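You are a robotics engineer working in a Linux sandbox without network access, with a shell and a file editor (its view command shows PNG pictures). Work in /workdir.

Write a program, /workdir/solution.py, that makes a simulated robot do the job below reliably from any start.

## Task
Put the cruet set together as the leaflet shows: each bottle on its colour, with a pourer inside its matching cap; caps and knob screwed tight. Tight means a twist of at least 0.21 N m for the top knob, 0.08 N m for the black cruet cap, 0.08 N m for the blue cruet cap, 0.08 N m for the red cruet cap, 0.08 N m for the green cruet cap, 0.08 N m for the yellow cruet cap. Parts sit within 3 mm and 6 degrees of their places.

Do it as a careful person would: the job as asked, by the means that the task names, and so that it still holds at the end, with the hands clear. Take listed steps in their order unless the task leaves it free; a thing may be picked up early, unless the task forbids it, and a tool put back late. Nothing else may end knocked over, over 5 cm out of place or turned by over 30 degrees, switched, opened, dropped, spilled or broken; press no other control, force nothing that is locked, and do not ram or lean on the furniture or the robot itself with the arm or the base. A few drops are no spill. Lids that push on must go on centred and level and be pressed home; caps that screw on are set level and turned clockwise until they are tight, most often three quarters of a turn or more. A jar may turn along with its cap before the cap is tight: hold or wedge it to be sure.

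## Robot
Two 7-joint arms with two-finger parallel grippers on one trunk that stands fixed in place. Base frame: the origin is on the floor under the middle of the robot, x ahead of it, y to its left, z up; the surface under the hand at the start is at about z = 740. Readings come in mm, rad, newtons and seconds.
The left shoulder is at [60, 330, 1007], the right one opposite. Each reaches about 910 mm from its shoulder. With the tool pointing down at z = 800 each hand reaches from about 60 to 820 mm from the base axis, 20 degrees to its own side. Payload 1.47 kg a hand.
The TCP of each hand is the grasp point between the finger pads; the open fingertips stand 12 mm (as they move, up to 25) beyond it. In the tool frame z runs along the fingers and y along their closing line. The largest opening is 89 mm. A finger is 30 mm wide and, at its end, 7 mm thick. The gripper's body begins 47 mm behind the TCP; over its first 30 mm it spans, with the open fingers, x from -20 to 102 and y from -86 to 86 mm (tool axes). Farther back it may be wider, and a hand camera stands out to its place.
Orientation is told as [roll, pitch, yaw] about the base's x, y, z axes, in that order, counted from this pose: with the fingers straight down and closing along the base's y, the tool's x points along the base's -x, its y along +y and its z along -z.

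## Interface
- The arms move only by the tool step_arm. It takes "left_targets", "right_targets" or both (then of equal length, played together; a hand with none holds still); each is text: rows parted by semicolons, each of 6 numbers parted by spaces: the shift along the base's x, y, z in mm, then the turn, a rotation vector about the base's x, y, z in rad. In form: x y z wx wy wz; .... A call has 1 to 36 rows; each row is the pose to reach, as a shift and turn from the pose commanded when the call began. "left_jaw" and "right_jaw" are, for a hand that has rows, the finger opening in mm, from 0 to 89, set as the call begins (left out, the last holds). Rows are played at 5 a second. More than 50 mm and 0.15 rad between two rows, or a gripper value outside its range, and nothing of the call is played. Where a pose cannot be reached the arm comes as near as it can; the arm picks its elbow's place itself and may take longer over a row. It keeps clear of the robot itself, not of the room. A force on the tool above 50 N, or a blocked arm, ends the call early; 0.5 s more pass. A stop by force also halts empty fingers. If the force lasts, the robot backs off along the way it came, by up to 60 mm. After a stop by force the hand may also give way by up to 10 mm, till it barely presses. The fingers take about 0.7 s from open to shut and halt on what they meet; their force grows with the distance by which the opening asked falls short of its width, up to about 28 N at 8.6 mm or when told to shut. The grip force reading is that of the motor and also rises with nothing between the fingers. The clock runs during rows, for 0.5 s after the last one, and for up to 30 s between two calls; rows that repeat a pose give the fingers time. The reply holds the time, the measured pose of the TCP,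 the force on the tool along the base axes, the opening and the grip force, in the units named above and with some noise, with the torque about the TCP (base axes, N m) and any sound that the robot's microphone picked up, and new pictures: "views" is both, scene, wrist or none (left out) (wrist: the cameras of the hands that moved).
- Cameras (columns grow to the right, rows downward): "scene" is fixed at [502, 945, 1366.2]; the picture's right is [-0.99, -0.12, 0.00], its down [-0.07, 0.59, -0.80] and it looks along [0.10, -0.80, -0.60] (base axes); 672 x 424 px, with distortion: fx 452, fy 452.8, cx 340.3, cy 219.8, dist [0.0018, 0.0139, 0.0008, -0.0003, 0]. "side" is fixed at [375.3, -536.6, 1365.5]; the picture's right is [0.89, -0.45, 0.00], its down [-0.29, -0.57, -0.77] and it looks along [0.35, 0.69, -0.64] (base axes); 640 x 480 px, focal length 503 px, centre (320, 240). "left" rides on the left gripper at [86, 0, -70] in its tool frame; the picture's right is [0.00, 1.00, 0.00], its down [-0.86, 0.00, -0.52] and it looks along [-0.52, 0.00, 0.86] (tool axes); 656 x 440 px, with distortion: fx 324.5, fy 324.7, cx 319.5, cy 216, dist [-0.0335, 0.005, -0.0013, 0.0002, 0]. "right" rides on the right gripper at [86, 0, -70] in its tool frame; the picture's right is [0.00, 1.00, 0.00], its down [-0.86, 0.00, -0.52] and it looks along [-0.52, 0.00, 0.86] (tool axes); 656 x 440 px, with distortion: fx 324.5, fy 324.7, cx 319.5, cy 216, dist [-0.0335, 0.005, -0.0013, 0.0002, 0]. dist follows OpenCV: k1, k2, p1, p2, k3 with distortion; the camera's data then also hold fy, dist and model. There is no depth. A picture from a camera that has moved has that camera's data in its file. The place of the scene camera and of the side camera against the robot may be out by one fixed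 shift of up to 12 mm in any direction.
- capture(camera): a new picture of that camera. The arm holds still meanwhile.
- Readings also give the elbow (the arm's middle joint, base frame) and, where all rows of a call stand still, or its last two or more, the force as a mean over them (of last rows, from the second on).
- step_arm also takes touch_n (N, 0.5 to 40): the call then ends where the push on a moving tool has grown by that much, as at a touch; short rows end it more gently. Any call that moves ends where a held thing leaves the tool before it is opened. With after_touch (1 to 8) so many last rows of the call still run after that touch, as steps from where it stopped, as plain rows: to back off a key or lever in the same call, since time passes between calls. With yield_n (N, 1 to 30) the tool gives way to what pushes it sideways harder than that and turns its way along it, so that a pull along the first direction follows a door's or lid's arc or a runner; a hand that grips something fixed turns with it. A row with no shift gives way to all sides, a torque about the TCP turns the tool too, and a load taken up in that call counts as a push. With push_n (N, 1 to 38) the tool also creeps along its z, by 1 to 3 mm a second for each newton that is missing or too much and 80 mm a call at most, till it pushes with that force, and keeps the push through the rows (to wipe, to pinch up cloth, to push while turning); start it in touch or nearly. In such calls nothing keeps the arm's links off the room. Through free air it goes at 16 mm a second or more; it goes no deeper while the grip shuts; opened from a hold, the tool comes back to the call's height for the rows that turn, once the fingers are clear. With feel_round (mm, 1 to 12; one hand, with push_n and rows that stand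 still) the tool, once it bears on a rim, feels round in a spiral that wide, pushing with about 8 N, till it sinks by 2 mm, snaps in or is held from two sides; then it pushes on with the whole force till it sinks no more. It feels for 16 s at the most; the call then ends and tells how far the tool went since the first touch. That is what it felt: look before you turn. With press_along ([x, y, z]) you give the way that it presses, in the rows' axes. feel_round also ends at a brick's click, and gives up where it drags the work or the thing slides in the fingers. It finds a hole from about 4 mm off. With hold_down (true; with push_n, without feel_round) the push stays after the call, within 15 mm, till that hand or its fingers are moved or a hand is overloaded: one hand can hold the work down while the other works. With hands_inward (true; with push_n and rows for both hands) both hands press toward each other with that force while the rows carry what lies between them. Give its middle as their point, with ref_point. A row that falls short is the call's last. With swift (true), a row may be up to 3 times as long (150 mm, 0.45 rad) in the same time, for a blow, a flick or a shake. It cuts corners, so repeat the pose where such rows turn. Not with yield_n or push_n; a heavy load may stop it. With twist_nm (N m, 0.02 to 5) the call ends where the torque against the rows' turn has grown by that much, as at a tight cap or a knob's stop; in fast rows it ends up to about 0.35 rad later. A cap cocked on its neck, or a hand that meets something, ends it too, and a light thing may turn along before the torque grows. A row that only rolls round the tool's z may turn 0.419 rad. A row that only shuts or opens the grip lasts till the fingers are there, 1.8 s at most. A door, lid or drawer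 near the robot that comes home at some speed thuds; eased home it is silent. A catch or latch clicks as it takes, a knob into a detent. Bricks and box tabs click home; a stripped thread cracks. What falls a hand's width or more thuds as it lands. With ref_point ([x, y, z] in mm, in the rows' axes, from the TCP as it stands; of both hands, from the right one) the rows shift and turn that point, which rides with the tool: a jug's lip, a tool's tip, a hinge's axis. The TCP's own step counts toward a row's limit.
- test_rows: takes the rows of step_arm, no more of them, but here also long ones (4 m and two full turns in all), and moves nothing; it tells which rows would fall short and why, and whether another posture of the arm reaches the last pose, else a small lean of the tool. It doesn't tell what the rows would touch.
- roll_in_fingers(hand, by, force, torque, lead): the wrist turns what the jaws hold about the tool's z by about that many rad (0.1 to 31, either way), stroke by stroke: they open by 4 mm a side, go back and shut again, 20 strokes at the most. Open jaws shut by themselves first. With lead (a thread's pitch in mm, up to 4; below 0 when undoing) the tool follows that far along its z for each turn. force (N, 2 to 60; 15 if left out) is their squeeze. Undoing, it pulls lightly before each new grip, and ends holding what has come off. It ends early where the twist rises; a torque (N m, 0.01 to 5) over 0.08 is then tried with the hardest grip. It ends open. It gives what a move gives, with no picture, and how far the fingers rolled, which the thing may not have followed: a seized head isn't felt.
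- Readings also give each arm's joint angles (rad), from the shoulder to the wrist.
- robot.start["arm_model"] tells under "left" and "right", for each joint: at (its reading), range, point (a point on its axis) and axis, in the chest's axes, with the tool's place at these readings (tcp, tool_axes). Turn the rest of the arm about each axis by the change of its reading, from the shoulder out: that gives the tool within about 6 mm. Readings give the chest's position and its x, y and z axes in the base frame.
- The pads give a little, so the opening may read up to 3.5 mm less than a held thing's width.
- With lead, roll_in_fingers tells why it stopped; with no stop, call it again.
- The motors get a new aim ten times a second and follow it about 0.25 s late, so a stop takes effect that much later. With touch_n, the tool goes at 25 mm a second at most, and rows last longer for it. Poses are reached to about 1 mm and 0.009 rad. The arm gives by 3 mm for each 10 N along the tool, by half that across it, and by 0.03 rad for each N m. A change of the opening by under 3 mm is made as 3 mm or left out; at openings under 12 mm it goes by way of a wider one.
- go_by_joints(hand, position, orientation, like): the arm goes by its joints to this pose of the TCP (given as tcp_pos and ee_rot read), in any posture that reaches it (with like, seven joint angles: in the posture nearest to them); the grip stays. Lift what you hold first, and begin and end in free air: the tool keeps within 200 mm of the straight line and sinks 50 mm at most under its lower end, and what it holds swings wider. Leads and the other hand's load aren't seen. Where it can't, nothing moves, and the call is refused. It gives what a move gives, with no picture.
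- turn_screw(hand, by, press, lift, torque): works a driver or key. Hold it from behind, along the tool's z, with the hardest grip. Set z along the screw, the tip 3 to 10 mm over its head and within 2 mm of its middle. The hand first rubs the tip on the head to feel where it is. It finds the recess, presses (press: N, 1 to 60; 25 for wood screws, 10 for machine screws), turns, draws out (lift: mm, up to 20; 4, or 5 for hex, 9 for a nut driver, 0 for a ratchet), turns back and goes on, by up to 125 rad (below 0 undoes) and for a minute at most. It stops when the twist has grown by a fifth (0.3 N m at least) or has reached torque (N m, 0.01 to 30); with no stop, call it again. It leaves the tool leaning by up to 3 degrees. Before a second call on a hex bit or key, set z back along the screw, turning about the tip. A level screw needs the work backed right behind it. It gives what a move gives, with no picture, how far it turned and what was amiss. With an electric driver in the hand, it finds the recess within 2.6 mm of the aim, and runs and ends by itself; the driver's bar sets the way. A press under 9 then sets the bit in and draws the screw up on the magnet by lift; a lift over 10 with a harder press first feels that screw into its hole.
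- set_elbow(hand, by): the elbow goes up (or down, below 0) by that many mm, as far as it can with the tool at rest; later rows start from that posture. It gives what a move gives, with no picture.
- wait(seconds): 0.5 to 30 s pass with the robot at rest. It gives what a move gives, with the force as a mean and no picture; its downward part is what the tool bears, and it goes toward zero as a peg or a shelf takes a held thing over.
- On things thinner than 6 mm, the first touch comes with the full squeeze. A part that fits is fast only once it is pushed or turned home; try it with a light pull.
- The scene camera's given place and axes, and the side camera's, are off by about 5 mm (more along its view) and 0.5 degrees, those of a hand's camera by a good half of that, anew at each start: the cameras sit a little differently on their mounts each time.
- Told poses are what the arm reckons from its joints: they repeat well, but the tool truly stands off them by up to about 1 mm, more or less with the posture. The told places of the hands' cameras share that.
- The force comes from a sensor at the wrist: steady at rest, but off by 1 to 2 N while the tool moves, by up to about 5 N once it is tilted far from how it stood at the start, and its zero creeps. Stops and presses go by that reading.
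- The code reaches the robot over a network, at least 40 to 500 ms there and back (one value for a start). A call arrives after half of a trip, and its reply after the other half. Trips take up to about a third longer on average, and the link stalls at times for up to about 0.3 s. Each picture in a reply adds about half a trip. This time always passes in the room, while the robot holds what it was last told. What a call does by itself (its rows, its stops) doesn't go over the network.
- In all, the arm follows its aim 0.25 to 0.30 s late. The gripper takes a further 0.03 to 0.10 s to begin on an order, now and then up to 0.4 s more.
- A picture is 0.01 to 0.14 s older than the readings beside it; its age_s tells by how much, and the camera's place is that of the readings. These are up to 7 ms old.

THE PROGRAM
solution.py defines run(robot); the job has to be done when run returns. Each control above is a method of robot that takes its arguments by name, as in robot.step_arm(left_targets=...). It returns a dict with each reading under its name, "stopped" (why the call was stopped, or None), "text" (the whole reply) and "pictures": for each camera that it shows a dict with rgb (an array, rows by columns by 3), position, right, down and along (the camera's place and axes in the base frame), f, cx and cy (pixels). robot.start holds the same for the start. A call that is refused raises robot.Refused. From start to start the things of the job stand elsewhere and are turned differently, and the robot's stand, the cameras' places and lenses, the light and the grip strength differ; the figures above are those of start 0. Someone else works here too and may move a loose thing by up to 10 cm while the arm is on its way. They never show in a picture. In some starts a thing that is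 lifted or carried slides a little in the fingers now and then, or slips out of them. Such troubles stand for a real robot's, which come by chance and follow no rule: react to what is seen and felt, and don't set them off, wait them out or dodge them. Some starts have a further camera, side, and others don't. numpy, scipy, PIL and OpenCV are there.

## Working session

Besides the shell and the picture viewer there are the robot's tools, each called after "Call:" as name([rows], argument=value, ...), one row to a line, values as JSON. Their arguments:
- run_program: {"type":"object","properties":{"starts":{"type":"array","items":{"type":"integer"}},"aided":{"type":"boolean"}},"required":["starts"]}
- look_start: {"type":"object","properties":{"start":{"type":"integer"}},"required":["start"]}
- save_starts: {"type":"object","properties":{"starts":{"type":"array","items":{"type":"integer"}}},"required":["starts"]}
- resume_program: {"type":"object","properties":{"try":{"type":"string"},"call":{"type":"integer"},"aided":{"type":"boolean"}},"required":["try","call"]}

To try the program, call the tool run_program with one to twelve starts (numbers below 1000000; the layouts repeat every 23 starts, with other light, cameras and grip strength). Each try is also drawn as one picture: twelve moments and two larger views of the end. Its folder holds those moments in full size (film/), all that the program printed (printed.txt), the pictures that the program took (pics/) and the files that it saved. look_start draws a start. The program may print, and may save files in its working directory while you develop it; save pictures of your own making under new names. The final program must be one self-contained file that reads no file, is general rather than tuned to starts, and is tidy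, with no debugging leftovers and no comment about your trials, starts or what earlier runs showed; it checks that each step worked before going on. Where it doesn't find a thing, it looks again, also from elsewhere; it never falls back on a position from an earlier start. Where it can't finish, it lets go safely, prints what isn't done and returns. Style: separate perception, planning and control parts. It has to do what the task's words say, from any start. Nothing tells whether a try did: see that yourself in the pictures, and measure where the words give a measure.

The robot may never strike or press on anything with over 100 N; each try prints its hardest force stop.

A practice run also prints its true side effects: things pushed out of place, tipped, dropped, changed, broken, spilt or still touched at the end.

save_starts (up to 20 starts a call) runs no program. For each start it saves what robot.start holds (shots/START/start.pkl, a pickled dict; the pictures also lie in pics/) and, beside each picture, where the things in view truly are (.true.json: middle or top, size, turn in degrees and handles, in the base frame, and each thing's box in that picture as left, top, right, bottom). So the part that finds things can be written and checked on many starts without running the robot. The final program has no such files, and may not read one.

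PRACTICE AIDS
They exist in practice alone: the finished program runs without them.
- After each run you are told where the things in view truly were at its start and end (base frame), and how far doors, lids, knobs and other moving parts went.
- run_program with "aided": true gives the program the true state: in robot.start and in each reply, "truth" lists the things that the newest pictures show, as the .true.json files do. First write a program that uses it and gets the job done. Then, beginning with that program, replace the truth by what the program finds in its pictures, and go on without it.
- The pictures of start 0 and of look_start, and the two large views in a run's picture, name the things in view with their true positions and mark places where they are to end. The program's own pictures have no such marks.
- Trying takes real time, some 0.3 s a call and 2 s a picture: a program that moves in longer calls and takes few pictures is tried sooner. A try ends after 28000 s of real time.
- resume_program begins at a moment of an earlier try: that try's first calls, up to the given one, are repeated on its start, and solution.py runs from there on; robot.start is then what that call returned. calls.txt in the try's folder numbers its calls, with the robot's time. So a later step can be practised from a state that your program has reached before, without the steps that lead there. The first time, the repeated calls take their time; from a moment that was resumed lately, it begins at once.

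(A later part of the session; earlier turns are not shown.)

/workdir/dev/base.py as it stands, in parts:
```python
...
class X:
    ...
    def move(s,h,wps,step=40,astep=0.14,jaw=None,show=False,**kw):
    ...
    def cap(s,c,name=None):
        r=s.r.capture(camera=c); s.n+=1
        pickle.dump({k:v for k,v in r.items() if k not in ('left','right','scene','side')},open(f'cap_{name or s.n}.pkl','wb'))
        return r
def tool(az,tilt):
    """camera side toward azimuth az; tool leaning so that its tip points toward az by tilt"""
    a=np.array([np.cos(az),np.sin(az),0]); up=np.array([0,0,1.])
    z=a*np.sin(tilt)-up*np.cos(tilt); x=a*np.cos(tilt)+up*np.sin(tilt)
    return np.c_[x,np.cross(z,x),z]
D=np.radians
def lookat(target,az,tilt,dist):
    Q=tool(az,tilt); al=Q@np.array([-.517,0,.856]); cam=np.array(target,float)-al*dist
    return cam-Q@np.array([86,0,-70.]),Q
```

```bash
cd /workdir; cut -c1-150 runs/005_start0/printed.txt
```

```text
(40, 20, -10) 0 [0.1 0.6 0.5] [0.002, -0.002, 3.142] 8.4
(0, 0, 0) 0 [-0.5  0.   0.1] [0.0, 0.0, 3.14] 9.4
(0, 0, 0) 4 [-0.4  0.   0.1] [0.0, 0.0, 3.14] 11.2
(40, -20, -10) 3 [ 0.3 -0.1 -0.4] [0.0, 0.0, 3.14] 12.7
(0.5, 0, 0) 0 [-0.3  0.  -0.3] [0.0, 0.0, 3.14] 13.7
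(0.5, 0, 0) 0 [ 0.1  0.  -0.4] [0.0, -0.002, 3.14] 14.7
(0, 0.3, 0) 0 [ 0.1 -0.4 -0.2] [0.0, 0.0, 3.14] 15.6
(0, 0.3, 0) 0 [ 0.1 -0.7 -0.2] [0.0, 0.0, 3.14] 16.6
(0, -0.3, 0) 0 [ 0.1 -0.4 -0.2] [0.0, 0.0, 3.14] 17.5
(0, 0, -1) 0 [ 0.2 -0.2 -0.4] [0.0, 0.0, 3.14] 18.5
(0, 0, -1) 0 [ 0.   0.  -0.5] [0.0, 0.0, 3.14] 19.5
(0, 0, -5) 0 [-0.1 -0.1  0. ] [0.0, 0.0, 3.14] 20.4
(0, 0, -5) 0 [-0.1  0.  -0.1] [0.0, -0.002, 3.14] 21.4
(0, 0, -20) 0 [-0.1 -0.1 -0.2] [0.0, -0.002, 3.14] 22.3
(0, 0, 0) 0 [-0.2  0.  -0.2] [0.0, 0.0, 3.14] 23.3
(0, 0, 0) 0 [-0.2  0.  -0.3] [0.0, 0.0, 3.14] 24.3
right t 28.6 [420.6, -15.9, 993.1] [3.135, 1.03, 1.568] F [0.1, 0.0, 0.0] T [0.01, 0.02, -0.06] w 88.9 0.0 q [2.314, -0.913, -2.103, 2.375, 1.508, 1.3
left t 31.8 [420.1, 129.9, 989.8] [0.002, 0.002, -1.564] F [0.1, -0.1, 0.1] T [0.0, 0.02, 0.0] w 88.9 0.1 q [0.143, -0.22, 0.337, 2.196, 0.077, 1.154,
left t 32.7 [420.0, 129.9, 989.8] [0.002, 0.0, -1.567] F [-0.1, -0.1, -0.1] T [0.0, -0.01, 0.0] w 88.9 0.0 q [0.145, -0.22, 0.337, 2.196, 0.079, 1.155
left t 34.2 [420.0, 129.9, 989.8] [0.002, 0.0, -1.567] F [0.1, 0.1, -0.2] T [-0.02, 0.02, 0.0] w 60.1 0.0 q [0.145, -0.22, 0.337, 2.196, 0.079, 1.155,
left t 35.7 [420.0, 129.9, 989.8] [0.002, 0.0, -1.567] F [-0.1, -0.1, -0.1] T [0.02, -0.01, 0.0] w 42.1 0.1 q [0.145, -0.22, 0.337, 2.196, 0.079, 1.15
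left t 37.2 [420.0, 129.9, 989.8] [0.002, 0.0, -1.567] F [0.1, 0.1, -0.2] T [-0.02, 0.02, 0.0] w 30.8 0.0 q [0.145, -0.22, 0.337, 2.196, 0.079, 1.155,
left t 38.8 [420.0, 129.9, 989.8] [0.002, 0.0, -1.567] F [0.0, 0.0, 0.1] T [0.0, 0.01, 0.0] w 19.9 0.1 q [0.145, -0.22, 0.337, 2.196, 0.079, 1.155, 2.
left t 40.2 [420.0, 129.9, 989.8] [0.002, 0.0, -1.567] F [0.0, 0.1, 0.1] T [-0.02, 0.01, 0.0] w 10.1 0.0 q [0.145, -0.22, 0.337, 2.196, 0.079, 1.155, 
cam [ 420.89696579 -119.9475612  1030.89466339]
STOPPED stopped in row 12 (right hand): the force on the tool passed its limit at 60 N (the readings are from after the stop) (hand on the other arm);
left t 43.8 [462.8, -31.9, 939.0] [0.049, 0.004, -2.95] F [1.7, 13.2, 5.1] T [-0.59, 0.06, 0.16] w 21.8 0.0 q [0.272, 0.26, 0.494, 1.843, -0.112, 1.03
STOPPED stopped in row 4 (right hand): the arm was blocked (hand on the other arm); the commanded pose is now the measured one
left t 45.5 [467.3, -88.2, 854.8] [0.14, 0.028, -2.951] F [4.0, 3.0, 1.7] T [-0.17, 0.2, 0.13] w 23.8 0.0 q [0.356, 0.457, 0.473, 1.868, -0.218, 0.74,
left t 46.7 [462.6, -88.3, 830.8] [0.183, 0.049, -2.949] F [1.7, 4.2, 33.2] T [-1.45, 0.07, -0.04] w 25.7 5.2 q [0.358, 0.471, 0.461, 1.943, -0.241, 0
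STOPPED stopped in row 1 (right hand): the arm was blocked (hand on the other arm); the commanded pose is now the measured one
left t 48.2 [463.6, -88.7, 833.1] [0.21, 0.054, -2.946] F [-3.7, 6.2, 5.5] T [-0.57, -0.38, 0.16] w 23.0 0.0 q [0.347, 0.461, 0.466, 1.963, -0.227, 0.
left t 49.9 [466.4, -89.2, 835.2] [0.206, 0.051, -2.944] F [2.0, 2.9, 7.0] T [-0.35, 0.09, 0.11] w 0.0 23.3 q [0.347, 0.464, 0.466, 1.95, -0.223, 0.58
left t 55.4 [417.9, -10.4, 1071.1] [-0.014, 0.0, -1.573] F [0.5, 0.4, -0.3] T [-0.05, 0.09, 0.01] w 0.0 22.6 q [0.035, 0.08, 0.756, 1.67, -0.045, 1.42
[-0.3, 0.1, -0.1]
left t 59.8 [420.7, -9.1, 1105.9] [0.008, -0.787, -1.581] F [-0.1, -0.3, 0.1] T [-0.01, 0.02, 0.01] w 0.0 22.6 q [-0.007, -0.286, 0.44, 2.124, 0.956, 
STOPPED stopped in row 21 (right hand): the arm was blocked (hand on the other arm); the commanded pose is now the measured one
left t 65.2 [458.3, -85.9, 824.2] [0.026, 0.005, 3.142] F [-4.8, 3.0, 1.6] T [-0.08, -0.06, -0.19] w 0.0 22.8 q [0.272, 0.597, 0.618, 1.777, -0.415, 0
STOPPED stopped in row 1 (left hand): the force on the tool changed by as much as was asked (hand on the other arm); the commanded pose now lies on th
t: 66.2
left_tcp_pos: [460.7, -86.2, 825.9]
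left_ee_rot: [0.023, 0.0, 3.136]
left_force: [-1.6, 1.3, 2.8]
left_wrist_torque: [-0.08, 0.04, -0.07]
left_width: 0.0
left_grip_force: 22.6
left_joint angles: [0.272, 0.602, 0.618, 1.763, -0.414, 0.894, 1.059]
left_elbow: [246.0, 246.1, 1224.0]
right_tcp_pos: [456.3, -99.4, 885.0]
right_ee_rot: [-2.845, 1.124, 1.648]
right_force: [1.3, -1.4, -2.4]
right_wrist_torque: [-0.07, -0.07, -0.06]
right_width: 77.6
right_grip_force: 0.8
right_joint angles: [2.258, -1.009, -2.367, 2.354, 1.442, 1.361, -2.972]
right_elbow: [258.1, -513.9, 1130.8]
left joints allow a turn about the tool's z of: [4.538, -2.793]
the right wrist leant on something, up to 24 N
chest position: [-0.3, 0.2, 1007.0]
chest axes: [[1.0, 0.0, 0.0003], [0.0, 1.0, -0.0002], [-0.0003, 0.0002, 1.0]]
hardest press of base, trunk or arm so far: 145 N
stops so far: 4, the hardest at 60 N
stopped in row 1 (left hand): the force on the tool changed by as much as was asked (hand on the other arm); the commanded pose now lies on the row's 
left t 66.2 [460.7, -86.2, 825.9] [0.023, 0.0, 3.136] F [-1.6, 1.3, 2.8] T [-0.08, 0.04, -0.07] w 0.0 22.6 q [0.272, 0.602, 0.618, 1.763, -0.414, 0.89
left t 67.6 [461.9, -85.3, 825.8] [0.016, 0.005, -3.137] F [0.4, 2.3, 1.7] T [-0.08, 0.11, 0.0] w 23.8 0.1 q [0.279, 0.602, 0.609, 1.759, -0.417, 0.89
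left t 68.9 [455.2, -80.8, 930.4] [0.014, 0.009, -3.136] F [-0.2, -0.1, -0.6] T [0.01, -0.03, 0.0] w 24.2 0.1 q [0.241, 0.431, 0.672, 1.686, -0.291, 1
left t 73.7 [483.9, 529.3, 930.4] [0.002, -0.002, -3.14] F [0.1, -0.1, -0.2] T [0.01, 0.02, -0.01] w 32.0 0.0 q [-0.485, 0.037, 0.045, 2.107, 0.0, 1.0
left t 75.8 [483.2, 531.5, 822.0] [0.002, -0.002, -3.14] F [-0.1, -0.1, -0.4] T [0.01, -0.01, 0.0] w 32.0 0.0 q [-0.564, 0.216, 0.12, 2.229, -0.038, 0
left t 76.8 [482.6, 529.0, 823.7] [0.002, -0.002, -3.14] F [0.3, 0.0, -0.3] T [0.0, 0.05, 0.0] w 32.0 0.1 q [-0.56, 0.209, 0.122, 2.234, -0.037, 0.702
left t 78.7 [482.9, 530.4, 802.9] [0.003, -0.003, -3.14] F [-0.1, -0.2, -0.3] T [0.02, -0.01, 0.0] w 32.0 0.0 q [-0.559, 0.258, 0.115, 2.239, -0.047, 
left t 80.1 [482.8, 530.4, 802.6] [0.002, -0.002, -3.14] F [-0.2, -0.2, -0.3] T [0.02, -0.02, 0.0] w 17.6 28.0 q [-0.559, 0.258, 0.115, 2.241, -0.047,
left t 86.4 [421.0, -0.8, 1076.2] [0.0, -0.002, -1.575] F [-0.3, 0.4, -0.6] T [-0.07, -0.04, -0.01] w 17.6 27.8 q [-0.304, 0.073, 1.086, 1.688, -0.063
[-0.3, 0.2, -0.2]
left t 90.7 [421.0, 0.7, 1105.7] [0.0, -0.785, -1.569] F [-0.2, -0.6, -0.3] T [0.0, 0.0, 0.02] w 17.6 27.4 q [-0.314, -0.354, 0.66, 2.124, 1.044, 1.20
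STOPPED stopped in row 14 (left hand): the held thing left the tool; the commanded pose is now the measured one
left t 94.5 [456.6, 383.1, 1002.1] [0.005, -0.002, -2.808] F [-0.1, -0.4, -0.3] T [0.05, -0.02, -0.01] w 0.0 22.5 q [-0.447, -0.265, 0.281, 2.203, 0.0
left t 122.7 [482.9, 530.2, 799.5] [0.005, -0.002, -2.808] F [-0.5, -0.1, -0.4] T [0.0, -0.06, 0.0] w 0.0 23.0 q [-0.562, 0.265, 0.117, 2.244, -0.044,
left t 124.1 [483.0, 530.2, 799.5] [0.005, -0.002, -2.808] F [-0.2, 0.0, -0.4] T [-0.02, -0.03, 0.0] w 32.0 0.1 q [-0.562, 0.265, 0.117, 2.243, -0.044
left t 125.8 [482.7, 530.5, 930.3] [0.005, 0.0, -2.808] F [-0.2, -0.1, -0.3] T [0.0, -0.03, -0.01] w 32.0 0.0 q [-0.559, 0.035, 0.115, 2.11, 0.0, 0.99
left t 127.3 [510.8, 373.6, 930.2] [-0.001, -0.004, 3.138] F [-0.3, 0.2, -0.2] T [-0.04, -0.04, 0.0] w 46.0 0.0 q [-0.37, -0.012, 0.272, 2.164, 0.002,
left t 128.7 [510.0, 375.8, 811.9] [0.0, -0.002, 3.14] F [0.0, -0.2, 0.0] T [0.02, -0.03, -0.01] w 46.0 0.0 q [-0.351, 0.201, 0.25, 2.297, -0.08, 0.65
left t 129.7 [509.4, 374.7, 809.7] [0.0, -0.004, 3.14] F [-0.3, -0.1, -0.3] T [0.0, -0.04, -0.01] w 46.0 0.1 q [-0.349, 0.204, 0.25, 2.3, -0.082, 0.64
left t 131.5 [510.1, 375.5, 790.9] [0.0, -0.004, 3.14] F [-0.2, -0.1, -0.7] T [0.0, -0.02, 0.0] w 46.0 0.1 q [-0.403, 0.255, 0.297, 2.304, -0.131, 0.6
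left t 133.4 [510.0, 375.5, 791.0] [0.0, -0.004, 3.14] F [-0.2, 0.1, -0.4] T [-0.02, -0.04, -0.01] w 32.0 27.6 q [-0.403, 0.255, 0.298, 2.306, -0.131,
STOPPED stopped in row 16 (left hand): the held thing left the tool; the commanded pose is now the measured one
left t 137.6 [420.5, 108.6, 1066.2] [-0.007, 0.0, -2.515] F [-0.1, 0.2, -0.7] T [-0.03, -0.02, -0.01] w 0.0 22.4 q [-0.311, -0.265, 0.756, 1.948, 0.18
[-0.2, 0.2, -0.6]
left t 142.5 [421.1, 0.3, 1105.6] [-0.005, -0.787, -1.562] F [0.0, -0.5, -0.3] T [-0.02, 0.04, 0.0] w 0.0 23.0 q [-0.283, -0.346, 0.635, 2.126, 1.035,
left t 147.4 [509.4, 374.4, 801.0] [0.002, -0.002, 3.133] F [-0.4, -0.2, -0.4] T [0.03, -0.04, 0.0] w 0.0 22.6 q [-0.387, 0.227, 0.286, 2.304, -0.106,
left t 149.6 [511.1, 374.9, 788.9] [0.002, 0.0, 3.133] F [-0.3, 0.2, -0.4] T [-0.04, -0.06, 0.0] w 0.0 22.8 q [-0.38, 0.26, 0.278, 2.304, -0.124, 0.59
left t 150.9 [510.7, 374.9, 788.7] [0.002, -0.002, 3.133] F [-0.4, 0.0, -0.2] T [-0.01, -0.07, 0.0] w 46.0 0.0 q [-0.38, 0.26, 0.278, 2.304, -0.124, 0
left t 152.5 [509.4, 375.0, 929.7] [0.002, 0.0, 3.133] F [-0.6, -0.1, -1.0] T [0.01, -0.1, 0.0] w 46.0 0.1 q [-0.394, -0.017, 0.293, 2.173, 0.007, 0.9
left t 155.1 [510.1, 32.3, 929.5] [-0.005, -0.004, -3.136] F [0.1, 0.5, -0.6] T [-0.07, 0.01, 0.0] w 37.8 0.1 q [0.014, 0.326, 0.646, 1.806, -0.222, 1
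left t 156.2 [508.2, 31.8, 884.2] [-0.003, -0.004, -3.138] F [-0.8, 0.0, -0.3] T [-0.01, -0.11, -0.01] w 37.8 0.1 q [0.031, 0.379, 0.618, 1.876, -0.26
left t 157.2 [509.2, 32.2, 884.5] [-0.003, -0.004, -3.138] F [-0.4, 0.1, -0.3] T [-0.03, -0.05, 0.0] w 37.8 0.1 q [0.031, 0.379, 0.618, 1.874, -0.264,
left t 159.1 [508.7, 32.0, 863.9] [-0.003, -0.004, -3.138] F [-0.5, 0.1, -0.3] T [-0.02, -0.07, 0.0] w 37.8 0.1 q [0.044, 0.408, 0.602, 1.895, -0.286,
left t 160.6 [508.7, 32.1, 863.7] [-0.003, -0.004, -3.138] F [-0.5, 0.2, -0.4] T [0.02, -0.05, 0.0] w 21.8 27.8 q [0.044, 0.408, 0.602, 1.895, -0.286,
left t 165.8 [421.4, 69.4, 1101.4] [0.002, 0.007, -1.571] F [0.0, -0.2, -1.0] T [0.01, 0.0, -0.01] w 21.8 27.9 q [-0.347, -0.173, 0.883, 1.768, 0.127,
[-0.4, -0.1, -1.0]
left t 170.2 [420.7, 111.0, 1140.7] [-0.003, -0.791, -1.569] F [-0.3, -0.5, -0.7] T [0.0, 0.0, 0.04] w 21.8 27.9 q [-0.309, -0.417, 0.353, 2.114, 0.93
left t 174.8 [508.8, 30.8, 874.0] [0.002, 0.0, 3.136] F [-0.4, -0.4, -0.8] T [0.04, -0.05, -0.01] w 21.8 27.8 q [-0.042, 0.417, 0.703, 1.887, -0.326, 
STOPPED stopped in row 7 (left hand): the force on the tool changed by as much as was asked; the commanded pose now lies on the row's line, as far alo
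left t 177.1 [509.4, 32.6, 863.7] [0.0, 0.0, 3.136] F [-0.1, -0.2, -0.3] T [0.04, -0.03, -0.01] w 21.8 27.9 q [-0.037, 0.431, 0.691, 1.897, -0.339, 0.
left t 178.3 [509.3, 32.6, 863.7] [0.0, 0.0, 3.136] F [-0.1, -0.4, -0.3] T [0.06, -0.01, -0.01] w 37.8 0.0 q [-0.035, 0.431, 0.691, 1.897, -0.339, 0.9
left t 179.6 [508.6, 32.5, 929.7] [0.0, 0.0, 3.136] F [-0.4, -0.4, -0.5] T [0.05, -0.05, -0.01] w 37.8 0.2 q [-0.059, 0.335, 0.726, 1.819, -0.25, 1.08
left t 181.1 [500.4, -51.2, 930.0] [0.0, -0.002, -3.14] F [-0.3, 0.0, -0.3] T [-0.01, -0.04, 0.0] w 37.8 0.0 q [0.155, 0.501, 0.698, 1.6, -0.34, 1.166
[]
left t 185.5 [672.1, 412.0, 930.3] [-0.002, 0.002, -3.138] F [-0.3, 0.0, -0.7] T [0.0, -0.04, -0.01] w 34.7 0.0 q [-0.492, 0.583, 0.494, 1.412, -0.284
left t 187.2 [672.0, 411.8, 806.9] [-0.002, 0.0, -3.138] F [-0.1, -0.1, -0.5] T [0.01, -0.01, -0.01] w 34.7 0.0 q [-0.49, 0.73, 0.463, 1.55, -0.375, 0
left t 188.2 [671.9, 411.7, 806.9] [-0.002, 0.002, -3.138] F [-0.4, -0.1, -0.3] T [0.01, -0.05, -0.01] w 34.7 0.1 q [-0.49, 0.73, 0.461, 1.55, -0.375,
left t 190.1 [672.2, 412.0, 787.0] [-0.002, 0.002, -3.138] F [-0.2, 0.2, -0.2] T [-0.03, -0.03, -0.01] w 34.7 0.0 q [-0.482, 0.761, 0.445, 1.557, -0.3
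left t 191.6 [672.1, 412.1, 787.0] [-0.002, 0.002, -3.138] F [-0.1, 0.1, 0.0] T [0.03, -0.01, -0.02] w 24.2 27.8 q [-0.482, 0.761, 0.445, 1.557, -0.38
left t 198.7 [420.2, 110.9, 1075.6] [0.0, 0.005, -1.578] F [-0.3, 0.0, -1.0] T [-0.01, -0.05, 0.0] w 24.2 28.1 q [-0.784, -0.496, 1.049, 1.915, 0.422,
[-0.2, -0.1, -1.2]
left t 203.1 [420.8, 110.3, 1106.4] [-0.002, -0.789, -1.56] F [-0.3, -0.2, -1.0] T [-0.03, 0.0, 0.03] w 24.2 28.1 q [-0.56, -0.475, 0.56, 2.194, 1.037
left t 208.6 [672.9, 411.7, 797.5] [-0.001, 0.003, -3.142] F [-0.5, 0.0, -0.6] T [-0.01, -0.07, 0.0] w 24.2 28.0 q [-0.583, 0.787, 0.588, 1.543, -0.50
STOPPED stopped in row 7 (left hand): the force on the tool changed by as much as was asked; the commanded pose now lies on the row's line, as far alo
left t 210.8 [671.9, 412.0, 786.8] [-0.001, 0.002, 3.142] F [-0.5, 0.1, 0.0] T [0.0, -0.08, 0.0] w 24.2 27.8 q [-0.578, 0.801, 0.576, 1.55, -0.506, 0.
left t 212.1 [672.0, 412.1, 786.8] [-0.002, 0.002, -3.142] F [-0.2, -0.1, -0.3] T [0.01, -0.03, -0.01] w 35.9 0.1 q [-0.578, 0.801, 0.576, 1.548, -0.5
left t 213.8 [671.1, 411.7, 930.8] [-0.002, 0.002, -3.142] F [-0.2, 0.0, -0.4] T [0.0, -0.02, 0.0] w 35.9 0.0 q [-0.588, 0.614, 0.634, 1.412, -0.372, 
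```

```bash
cd /workdir; cat > dev/pk.py <<'EOF'
import sys,cv2,numpy as np,pickle
# usage: pk.py out cols scale gamma files...
out,cols,sc,g=sys.argv[1],int(sys.argv[2]),float(sys.argv[3]),float(sys.argv[4])
ims=[]
for f in sys.argv[5:]:
    d=pickle.load(open(f,'rb')); im=list(d['pictures'].values())[0]['rgb'][...,::-1]
    im=(255*(im/255.)**g).astype(np.uint8)
    im=cv2.resize(im,(int(656*sc),int(440*sc)),interpolation=cv2.INTER_CUBIC if sc>1 else cv2.INTER_AREA)
    cv2.putText(im,f.split('/')[-1][:-4],(4,14),0,0.5,(0,255,255),1)
    ims.append(im)
while len(ims)%cols: ims.append(ims[0]*0)
cv2.imwrite(out,np.vstack([np.hstack(ims[i:i+cols]) for i in range(0,len(ims),cols)]))
EOF
P=runs/005_start0; python3 dev/pk.py tmp/a.png 5 0.6 0.7 $P/cap_{short,knob,bottle,guard}_{pre,held,held2,side,below}.pkl;  python3 dev/pk.py tmp/b.png 3 1 0.7 $P/cap_g{89,60,42,31,20,10}.pkl
```

```text
(no output)
```

View /workdir/tmp/a.png

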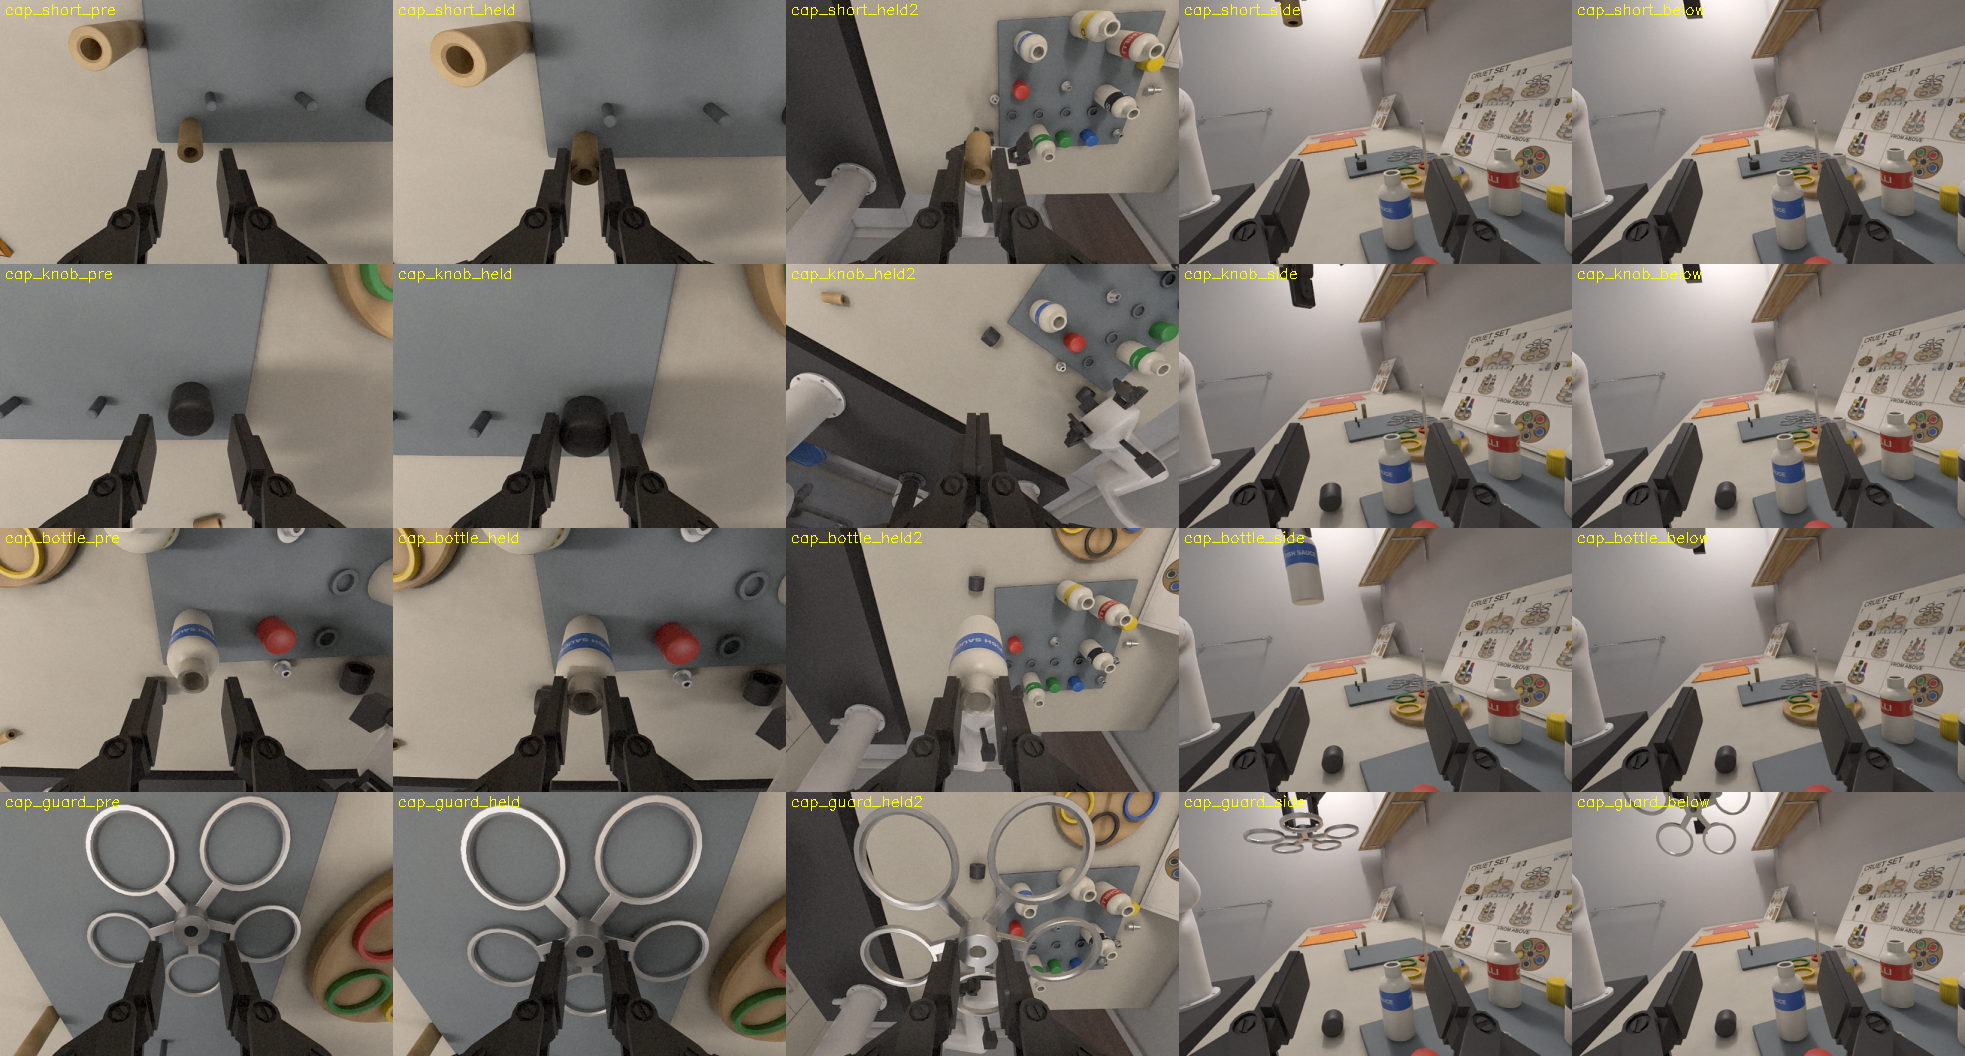

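View /workdir/tmp/b.png

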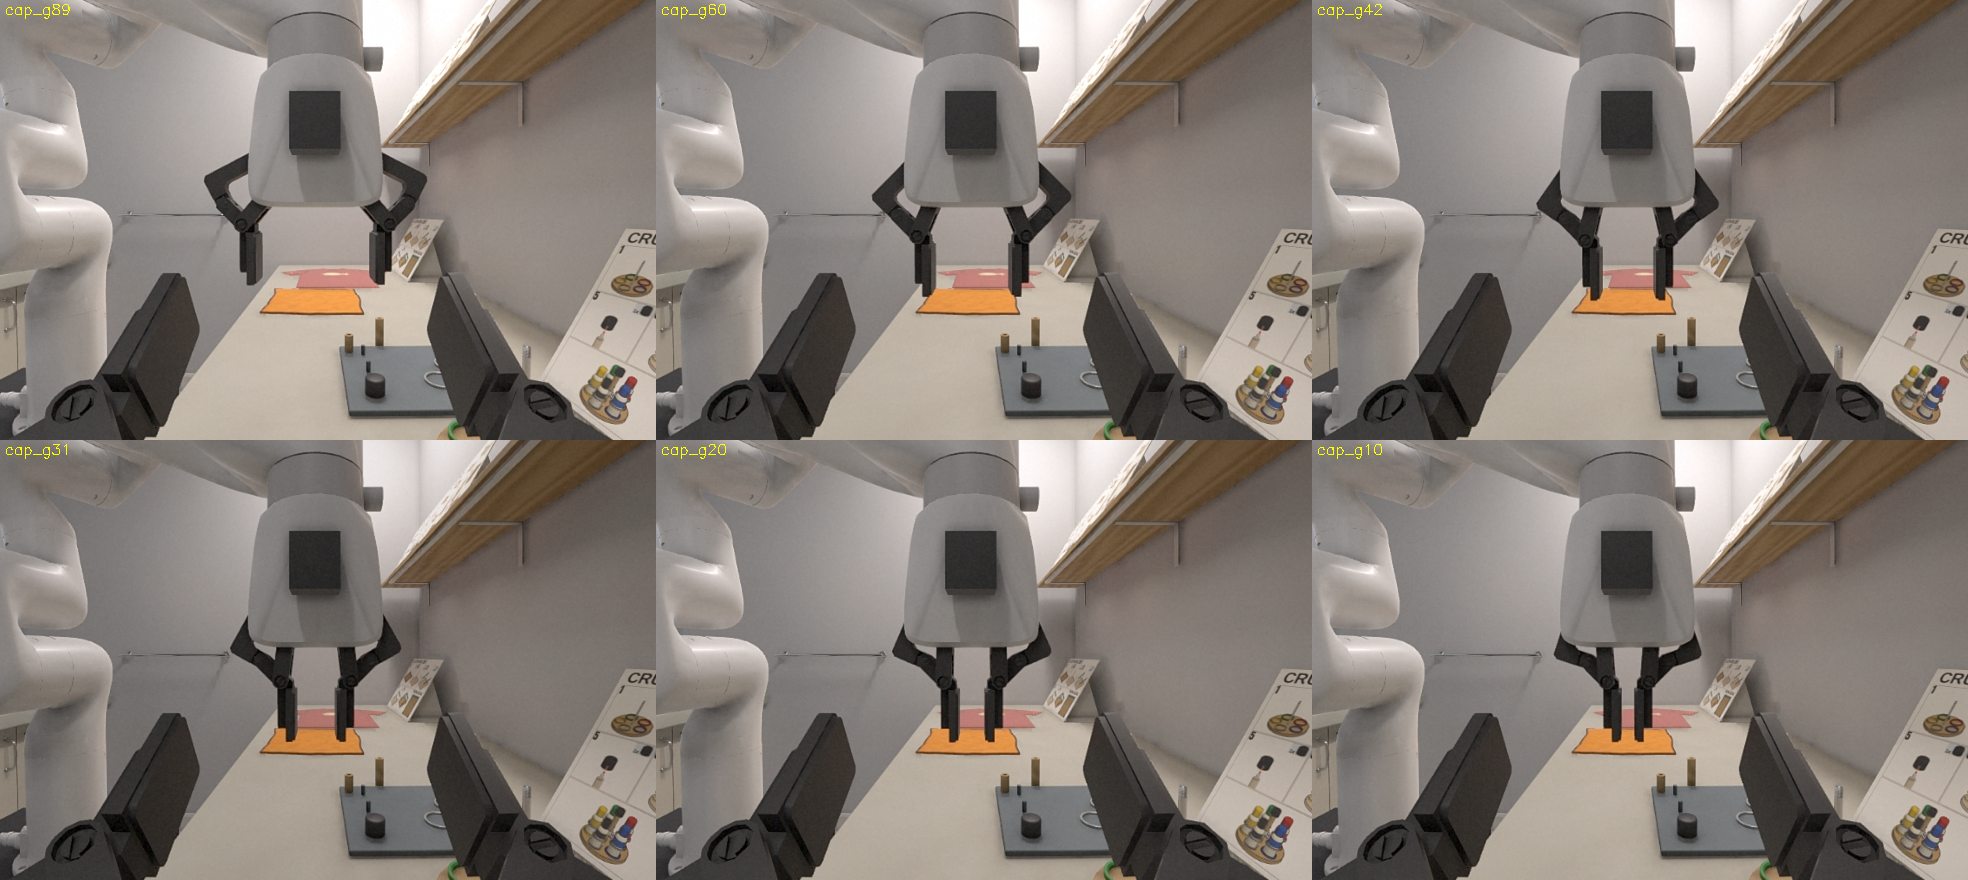

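```bash
cd /workdir; cat > dev/geo.py <<'EOF'
import numpy as np, cv2, pickle
def load(f):
    d=pickle.load(open(f,'rb')); return list(d['pictures'].values())[0]
def proj(p,X):
    X=np.asarray(X,float); d=X-p['position']
    z=d@p['along']; x=d@p['right']/z; y=d@p['down']/z
    k1,k2,p1,p2,k3=p.get('dist',np.zeros(5)); r2=x*x+y*y; g=1+k1*r2+k2*r2*r2
    xd=x*g+2*p1*x*y+p2*(r2+2*x*x); yd=y*g+p1*(r2+2*y*y)+2*p2*x*y
    return np.stack([p['f']*xd+p['cx'],p.get('fy',p['f'])*yd+p['cy']],-1)
def rect(p,o,u,v,ur,vr,s=4,g=0.6,grid=10):
    U,V=np.meshgrid(np.arange(ur[0],ur[1],1/s),np.arange(vr[0],vr[1],1/s))
    m=proj(p,np.array(o)+U[...,None]*np.array(u)+V[...,None]*np.array(v)).astype(np.float32)
    im=cv2.remap(p['rgb'][...,::-1].copy(),m[...,0],m[...,1],cv2.INTER_CUBIC)
    im=(255*(im/255.)**g).astype(np.uint8); ov=im.copy()
    if grid:
        for a in range(int(np.ceil(ur[0]/grid))*grid,int(ur[1]),grid):
            cv2.line(ov,(int((a-ur[0])*s),0),(int((a-ur[0])*s),9999),(0,255,255),1); cv2.putText(im,str(a),(int((a-ur[0])*s)+1,10),0,.35,(0,0,255))
        for a in range(int(np.ceil(vr[0]/grid))*grid,int(vr[1]),grid):
            cv2.line(ov,(0,int((a-vr[0])*s)),(9999,int((a-vr[0])*s)),(0,255,255),1); cv2.putText(im,str(a),(0,int((a-vr[0])*s)-1),0,.35,(0,0,255))
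    return cv2.addWeighted(im,.75,ov,.25,0)
EOF
python3 -c "
import sys; sys.path.insert(0,'dev')
from geo import *
ims=[rect(load(f'runs/005_start0/cap_g{w}.pkl'),(420-2.5,129.9,989.8),(1,0,0),(0,0,-1),(-10,100),(-170,35),s=4) for w in (89,42,20)]
p=load('runs/004_start0/cap_g0_31.pkl')
ims.append(rect(p,(419.7-3,179.6,980.4),(1,0,0),(0,0,-1),(-60,110),(-170,35),s=4))
cv2.imwrite('tmp/a.png',np.hstack(ims))
"
```

```text
(no output)
```

View /workdir/tmp/a.png

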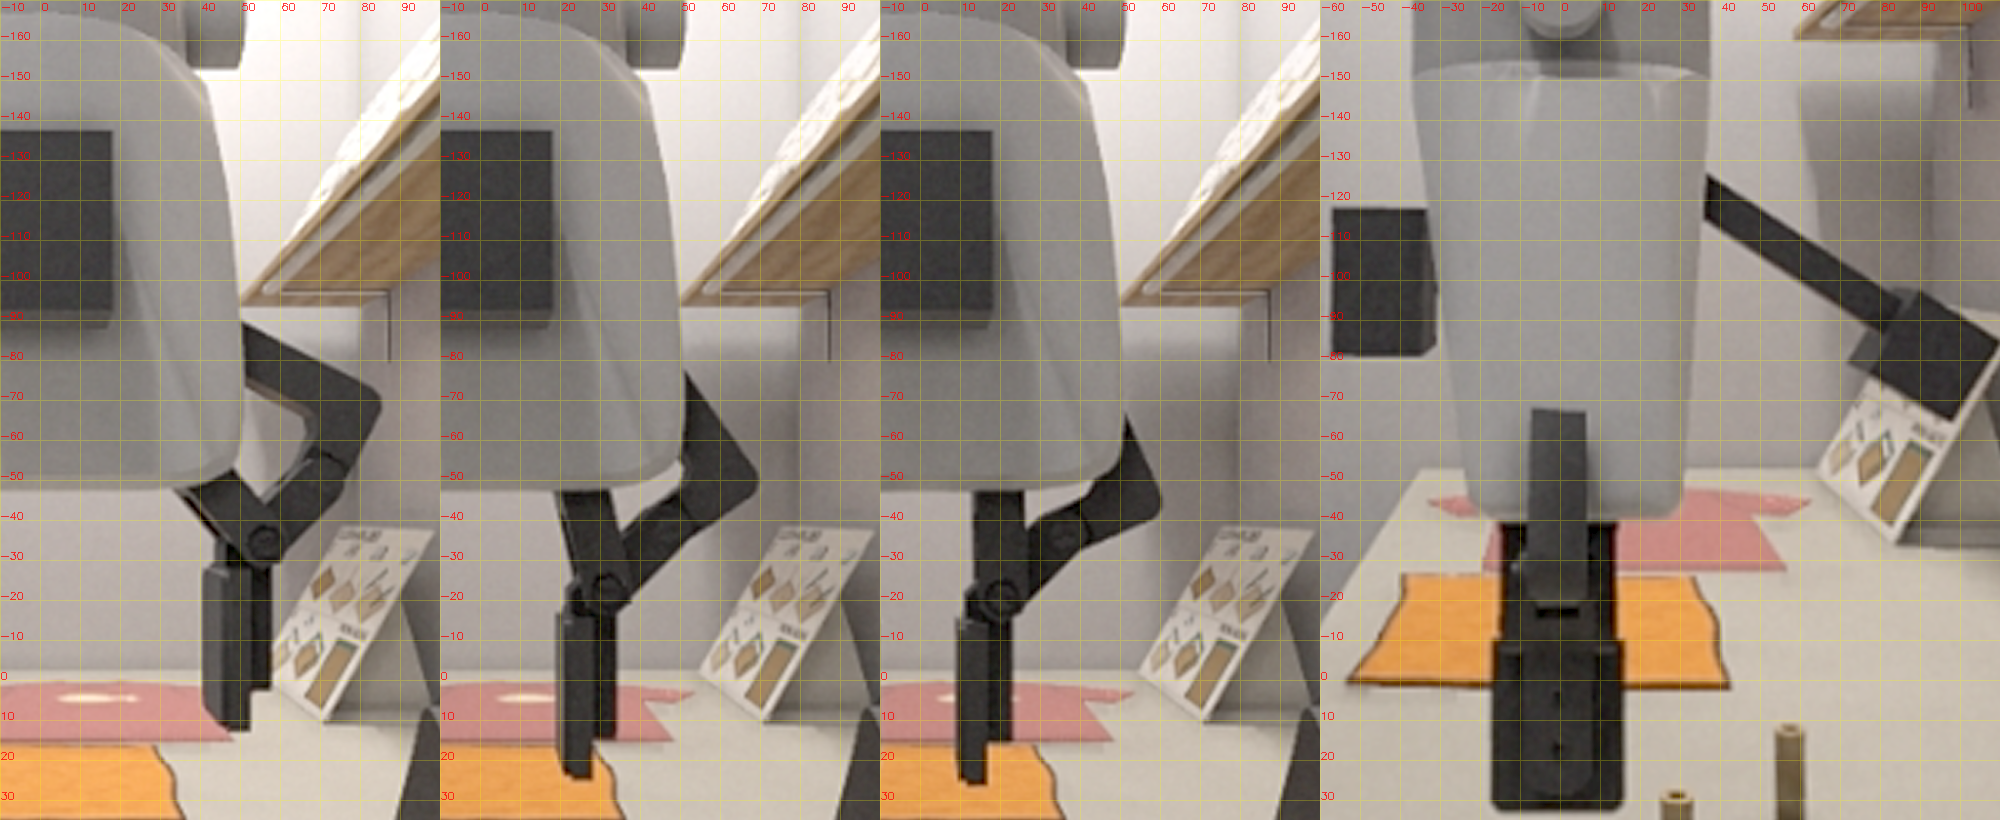

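```bash
cd /workdir; cat >> dev/base.py <<'EOF'
def home(x,robot):
    x.last=robot.go_by_joints(hand='left',position=[450,330,1000],orientation=[0,0,3.14159],like=[0,0,0,2,0,1.3,0])
    x.last=robot.go_by_joints(hand='right',position=[450,-330,1000],orientation=[0,0,3.14159],like=[0,0,0,2,0,1.3,0])
EOF
cat > dev/e4.py <<'EOF'
def run(robot):
    x=X(robot)
    if robot.start['t']<1:
        home(x,robot)
        L=[('pourer',(429,36,750),[(-80,20,140),(10,0,120),(100,10,130),(-170,-10,130)]),('bottle',(533,174,761),[(-160,31,190),(-60,31,190)])]
    else:
        x.move('right',[((450,-330,1000),None),((450,-330,1000),tool(0,0))]); x.move('left',[((450,330,1000),tool(0,0))],jaw=89); home(x,robot)
        L=[('knob',(419,79,756),[(-5,20,145),(85,-20,130),(-95,-20,130)]),('cap',(441,-179,755),[(-90,20,145),(0,-20,160)]),('short',(306,355,749),[(20,20,145),(110,-20,130)])]
    for name,c,vs in L:
        for i,(az,t,d) in enumerate(vs):
            p,Q=lookat(c,D(az),D(t),d)
            x.move('left',[((p[0],p[1],950),tool(D(-20),0)),((p[0],p[1],950),Q),(p,Q)]); x.move('left',[(p,Q)]); x.cap('left',f'{name}{i}')
            x.move('left',[((p[0],p[1],950),Q)])
EOF
cat dev/base.py dev/e4.py > solution.py; tail -3 runs/005_start0/calls.txt
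```

```text
120 210.8 s step_arm
121 212.1 s step_arm
122 213.8 s step_arm
```

Call:
run_program(starts=[1], aided=true)

```text
start 1: the program ran to its end; ended at 72 s after 28 calls; force stops 0; side effects: none; picture: runs/006_start1/film.png
truly, at the start (base frame, mm): cruet stand middle [609.0, 264.0, 815.0], turned -88.0 degrees; short sleeve middle [547.0, 625.0, 758.0], turned -65.0 degrees; long sleeve middle [477.0, 590.0, 783.0], turned -110.0 degrees; ring guard middle [649.0, 495.0, 760.0], turned -90.0 degrees; black banded cruet middle [497.0, -22.0, 798.0], turned -99.0 degrees; pourer middle [528.0, -86.0, 763.0], turned 171.0 degrees; blue banded cruet middle [533.0, 174.0, 761.0], turned -157.0 degrees; pourer middle [571.0, 32.0, 763.0], turned -5.0 degrees; red banded cruet middle [739.0, 116.0, 798.0], turned 103.0 degrees; pourer middle [683.0, -118.0, 763.0], turned -179.0 degrees; green banded cruet middle [731.0, -19.0, 798.0], turned 73.0 degrees; pourer middle [429.0, 36.0, 750.0], turned 99.0 degrees; yellow banded cruet middle [641.0, 79.0, 798.0], turned 145.0 degrees; pourer middle [596.0, -21.0, 763.0], turned -54.0 degrees; top knob middle [510.0, 425.0, 763.0], turned 90.0 degrees; black cruet cap middle [555.0, -133.0, 766.0], turned 90.0 degrees
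truly, at the end (base frame, mm): cruet stand middle [609.0, 264.0, 815.0], turned -88.0 degrees; short sleeve middle [547.0, 625.0, 758.0], turned -65.0 degrees; long sleeve middle [477.0, 590.0, 783.0], turned -110.0 degrees; ring guard middle [649.0, 495.0, 760.0], turned -90.0 degrees; black banded cruet middle [497.0, -22.0, 798.0], turned -99.0 degrees; pourer middle [528.0, -86.0, 763.0], turned 171.0 degrees; blue banded cruet middle [533.0, 174.0, 761.0], turned -157.0 degrees; pourer middle [571.0, 32.0, 763.0], turned -5.0 degrees; red banded cruet middle [739.0, 116.0, 798.0], turned 103.0 degrees; pourer middle [683.0, -118.0, 763.0], turned -179.0 degrees; green banded cruet middle [731.0, -19.0, 798.0], turned 73.0 degrees; pourer middle [429.0, 36.0, 750.0], turned 99.0 degrees; yellow banded cruet middle [641.0, 79.0, 798.0], turned 145.0 degrees; pourer middle [596.0, -21.0, 763.0], turned -54.0 degrees; top knob middle [510.0, 425.0, 763.0], turned 90.0 degrees; black cruet cap middle [555.0, -133.0, 766.0], turned 90.0 degrees
.742] F [0.1, 0.4, 0.0] T [-0.06, 0.0, 0.0] w 88.9 0.1 q [0.403, -0.195, 0.124, 2.374, 0.421, 0.771, -1.148]
left t 20.5 [405.0, 31.1, 781.6] [0.0, 0.003, -2.969] F [0.0, 0.5, -0.2] T [-0.07, 0.0, 0.01] w 88.9 0.1 q [0.37, 0.291, 0.339, 2.293, -0.18, 0.576, 1.019]
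left t 21.6 [406.0, 31.4, 783.2] [0.001, 0.003, -2.967] F [0.0, 0.1, -0.1] T [-0.02, 0.0, 0.01] w 88.9 0.1 q [0.367, 0.288, 0.339, 2.293, -0.176, 0.579, 1.016]
left t 24.2 [404.9, 32.2, 950.6] [0.0, -0.004, -2.969] F [0.0, 0.1, -0.2] T [-0.02, -0.01, 0.01] w 88.9 0.1 q [0.326, -0.03, 0.382, 2.121, 0.016, 1.051, 0.873]
left t 29.8 [434.2, 11.1, 786.5] [0.002, 0.177, -1.391] F [0.1, -0.2, 0.0] T [0.02, 0.0, -0.01] w 88.9 0.1 q [0.492, 0.447, 0.269, 2.0, -0.291, 0.873, 2.702]
left t 30.9 [433.0, 10.6, 787.8] [0.002, 0.177, -1.391] F [0.1, 0.0, -0.2] T [0.01, 0.01, 0.0] w 88.9 0.0 q [0.492, 0.442, 0.271, 2.004, -0.29, 0.873, 2.702]
left t 33.3 [433.2, 10.3, 950.4] [-0.002, 0.169, -1.404] F [-0.3, -0.2, -0.5] T [0.02, -0.01, -0.01] w 88.9 0.1 q [0.475, 0.199, 0.302, 1.833, -0.164, 1.262, 2.576]
left t 42.8 [441.2, 37.8, 794.6] [0.0, -0.176, 0.175] F [0.0, -0.4, 0.0] T [0.06, 0.0, 0.01] w 88.9 0.0 q [0.328, 0.281, 0.347, 2.29, -0.469, 0.513, -1.906]
left t 43.9 [439.5, 38.5, 793.7] [-0.002, -0.176, 0.175] F [0.0, -0.3, 0.1] T [0.04, 0.0, 0.0] w 88.9 0.1 q [0.328, 0.279, 0.347, 2.297, -0.471, 0.508, -1.902]
left t 46.9 [440.1, 38.0, 949.4] [-0.002, -0.174, 0.176] F [-0.2, -0.1, -0.4] T [0.01, -0.03, -0.01] w 88.9 0.2 q [0.269, -0.03, 0.435, 2.157, -0.155, 0.902, -2.173]
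left t 57.4 [568.5, 186.0, 848.2] [0.0, 0.543, 0.354] F [1.0, 0.2, 0.1] T [-0.01, 0.12, -0.01] w 88.9 0.1 q [-0.141, 0.757, 0.433, 1.37, 0.005, 1.522, -2.538]
left t 59.2 [567.6, 186.9, 845.4] [0.0, 0.543, 0.346] F [1.0, 0.2, 0.2] T [-0.01, 0.12, 0.0] w 88.9 0.0 q [-0.141, 0.761, 0.433, 1.375, 0.0, 1.518, -2.546]
left t 61.2 [568.0, 187.3, 950.0] [0.0, 0.537, 0.347] F [1.1, 0.4, -0.5] T [-0.05, 0.16, 0.01] w 88.9 0.0 q [-0.143, 0.677, 0.463, 1.208, 0.028, 1.754, -2.503]
left t 67.7 [514.9, 206.0, 847.1] [0.0, 0.543, 2.096] F [0.1, 0.5, 0.5] T [-0.03, 0.02, -0.02] w 88.9 0.0 q [0.087, 0.07, 0.098, 2.438, 1.021, 0.471, -1.756]
left t 68.8 [514.7, 205.9, 847.4] [0.0, 0.543, 2.096] F [0.1, 0.4, 0.2] T [-0.04, 0.02, -0.03] w 88.9 0.1 q [0.087, 0.068, 0.098, 2.44, 1.018, 0.471, -1.752]
left t 71.6 [514.1, 205.9, 949.1] [0.0, 0.543, 2.096] F [0.0, 0.5, 0.2] T [-0.04, 0.01, -0.02] w 88.9 0.1 q [0.056, -0.159, 0.075, 2.391, 0.719, 0.689, -1.429]
```

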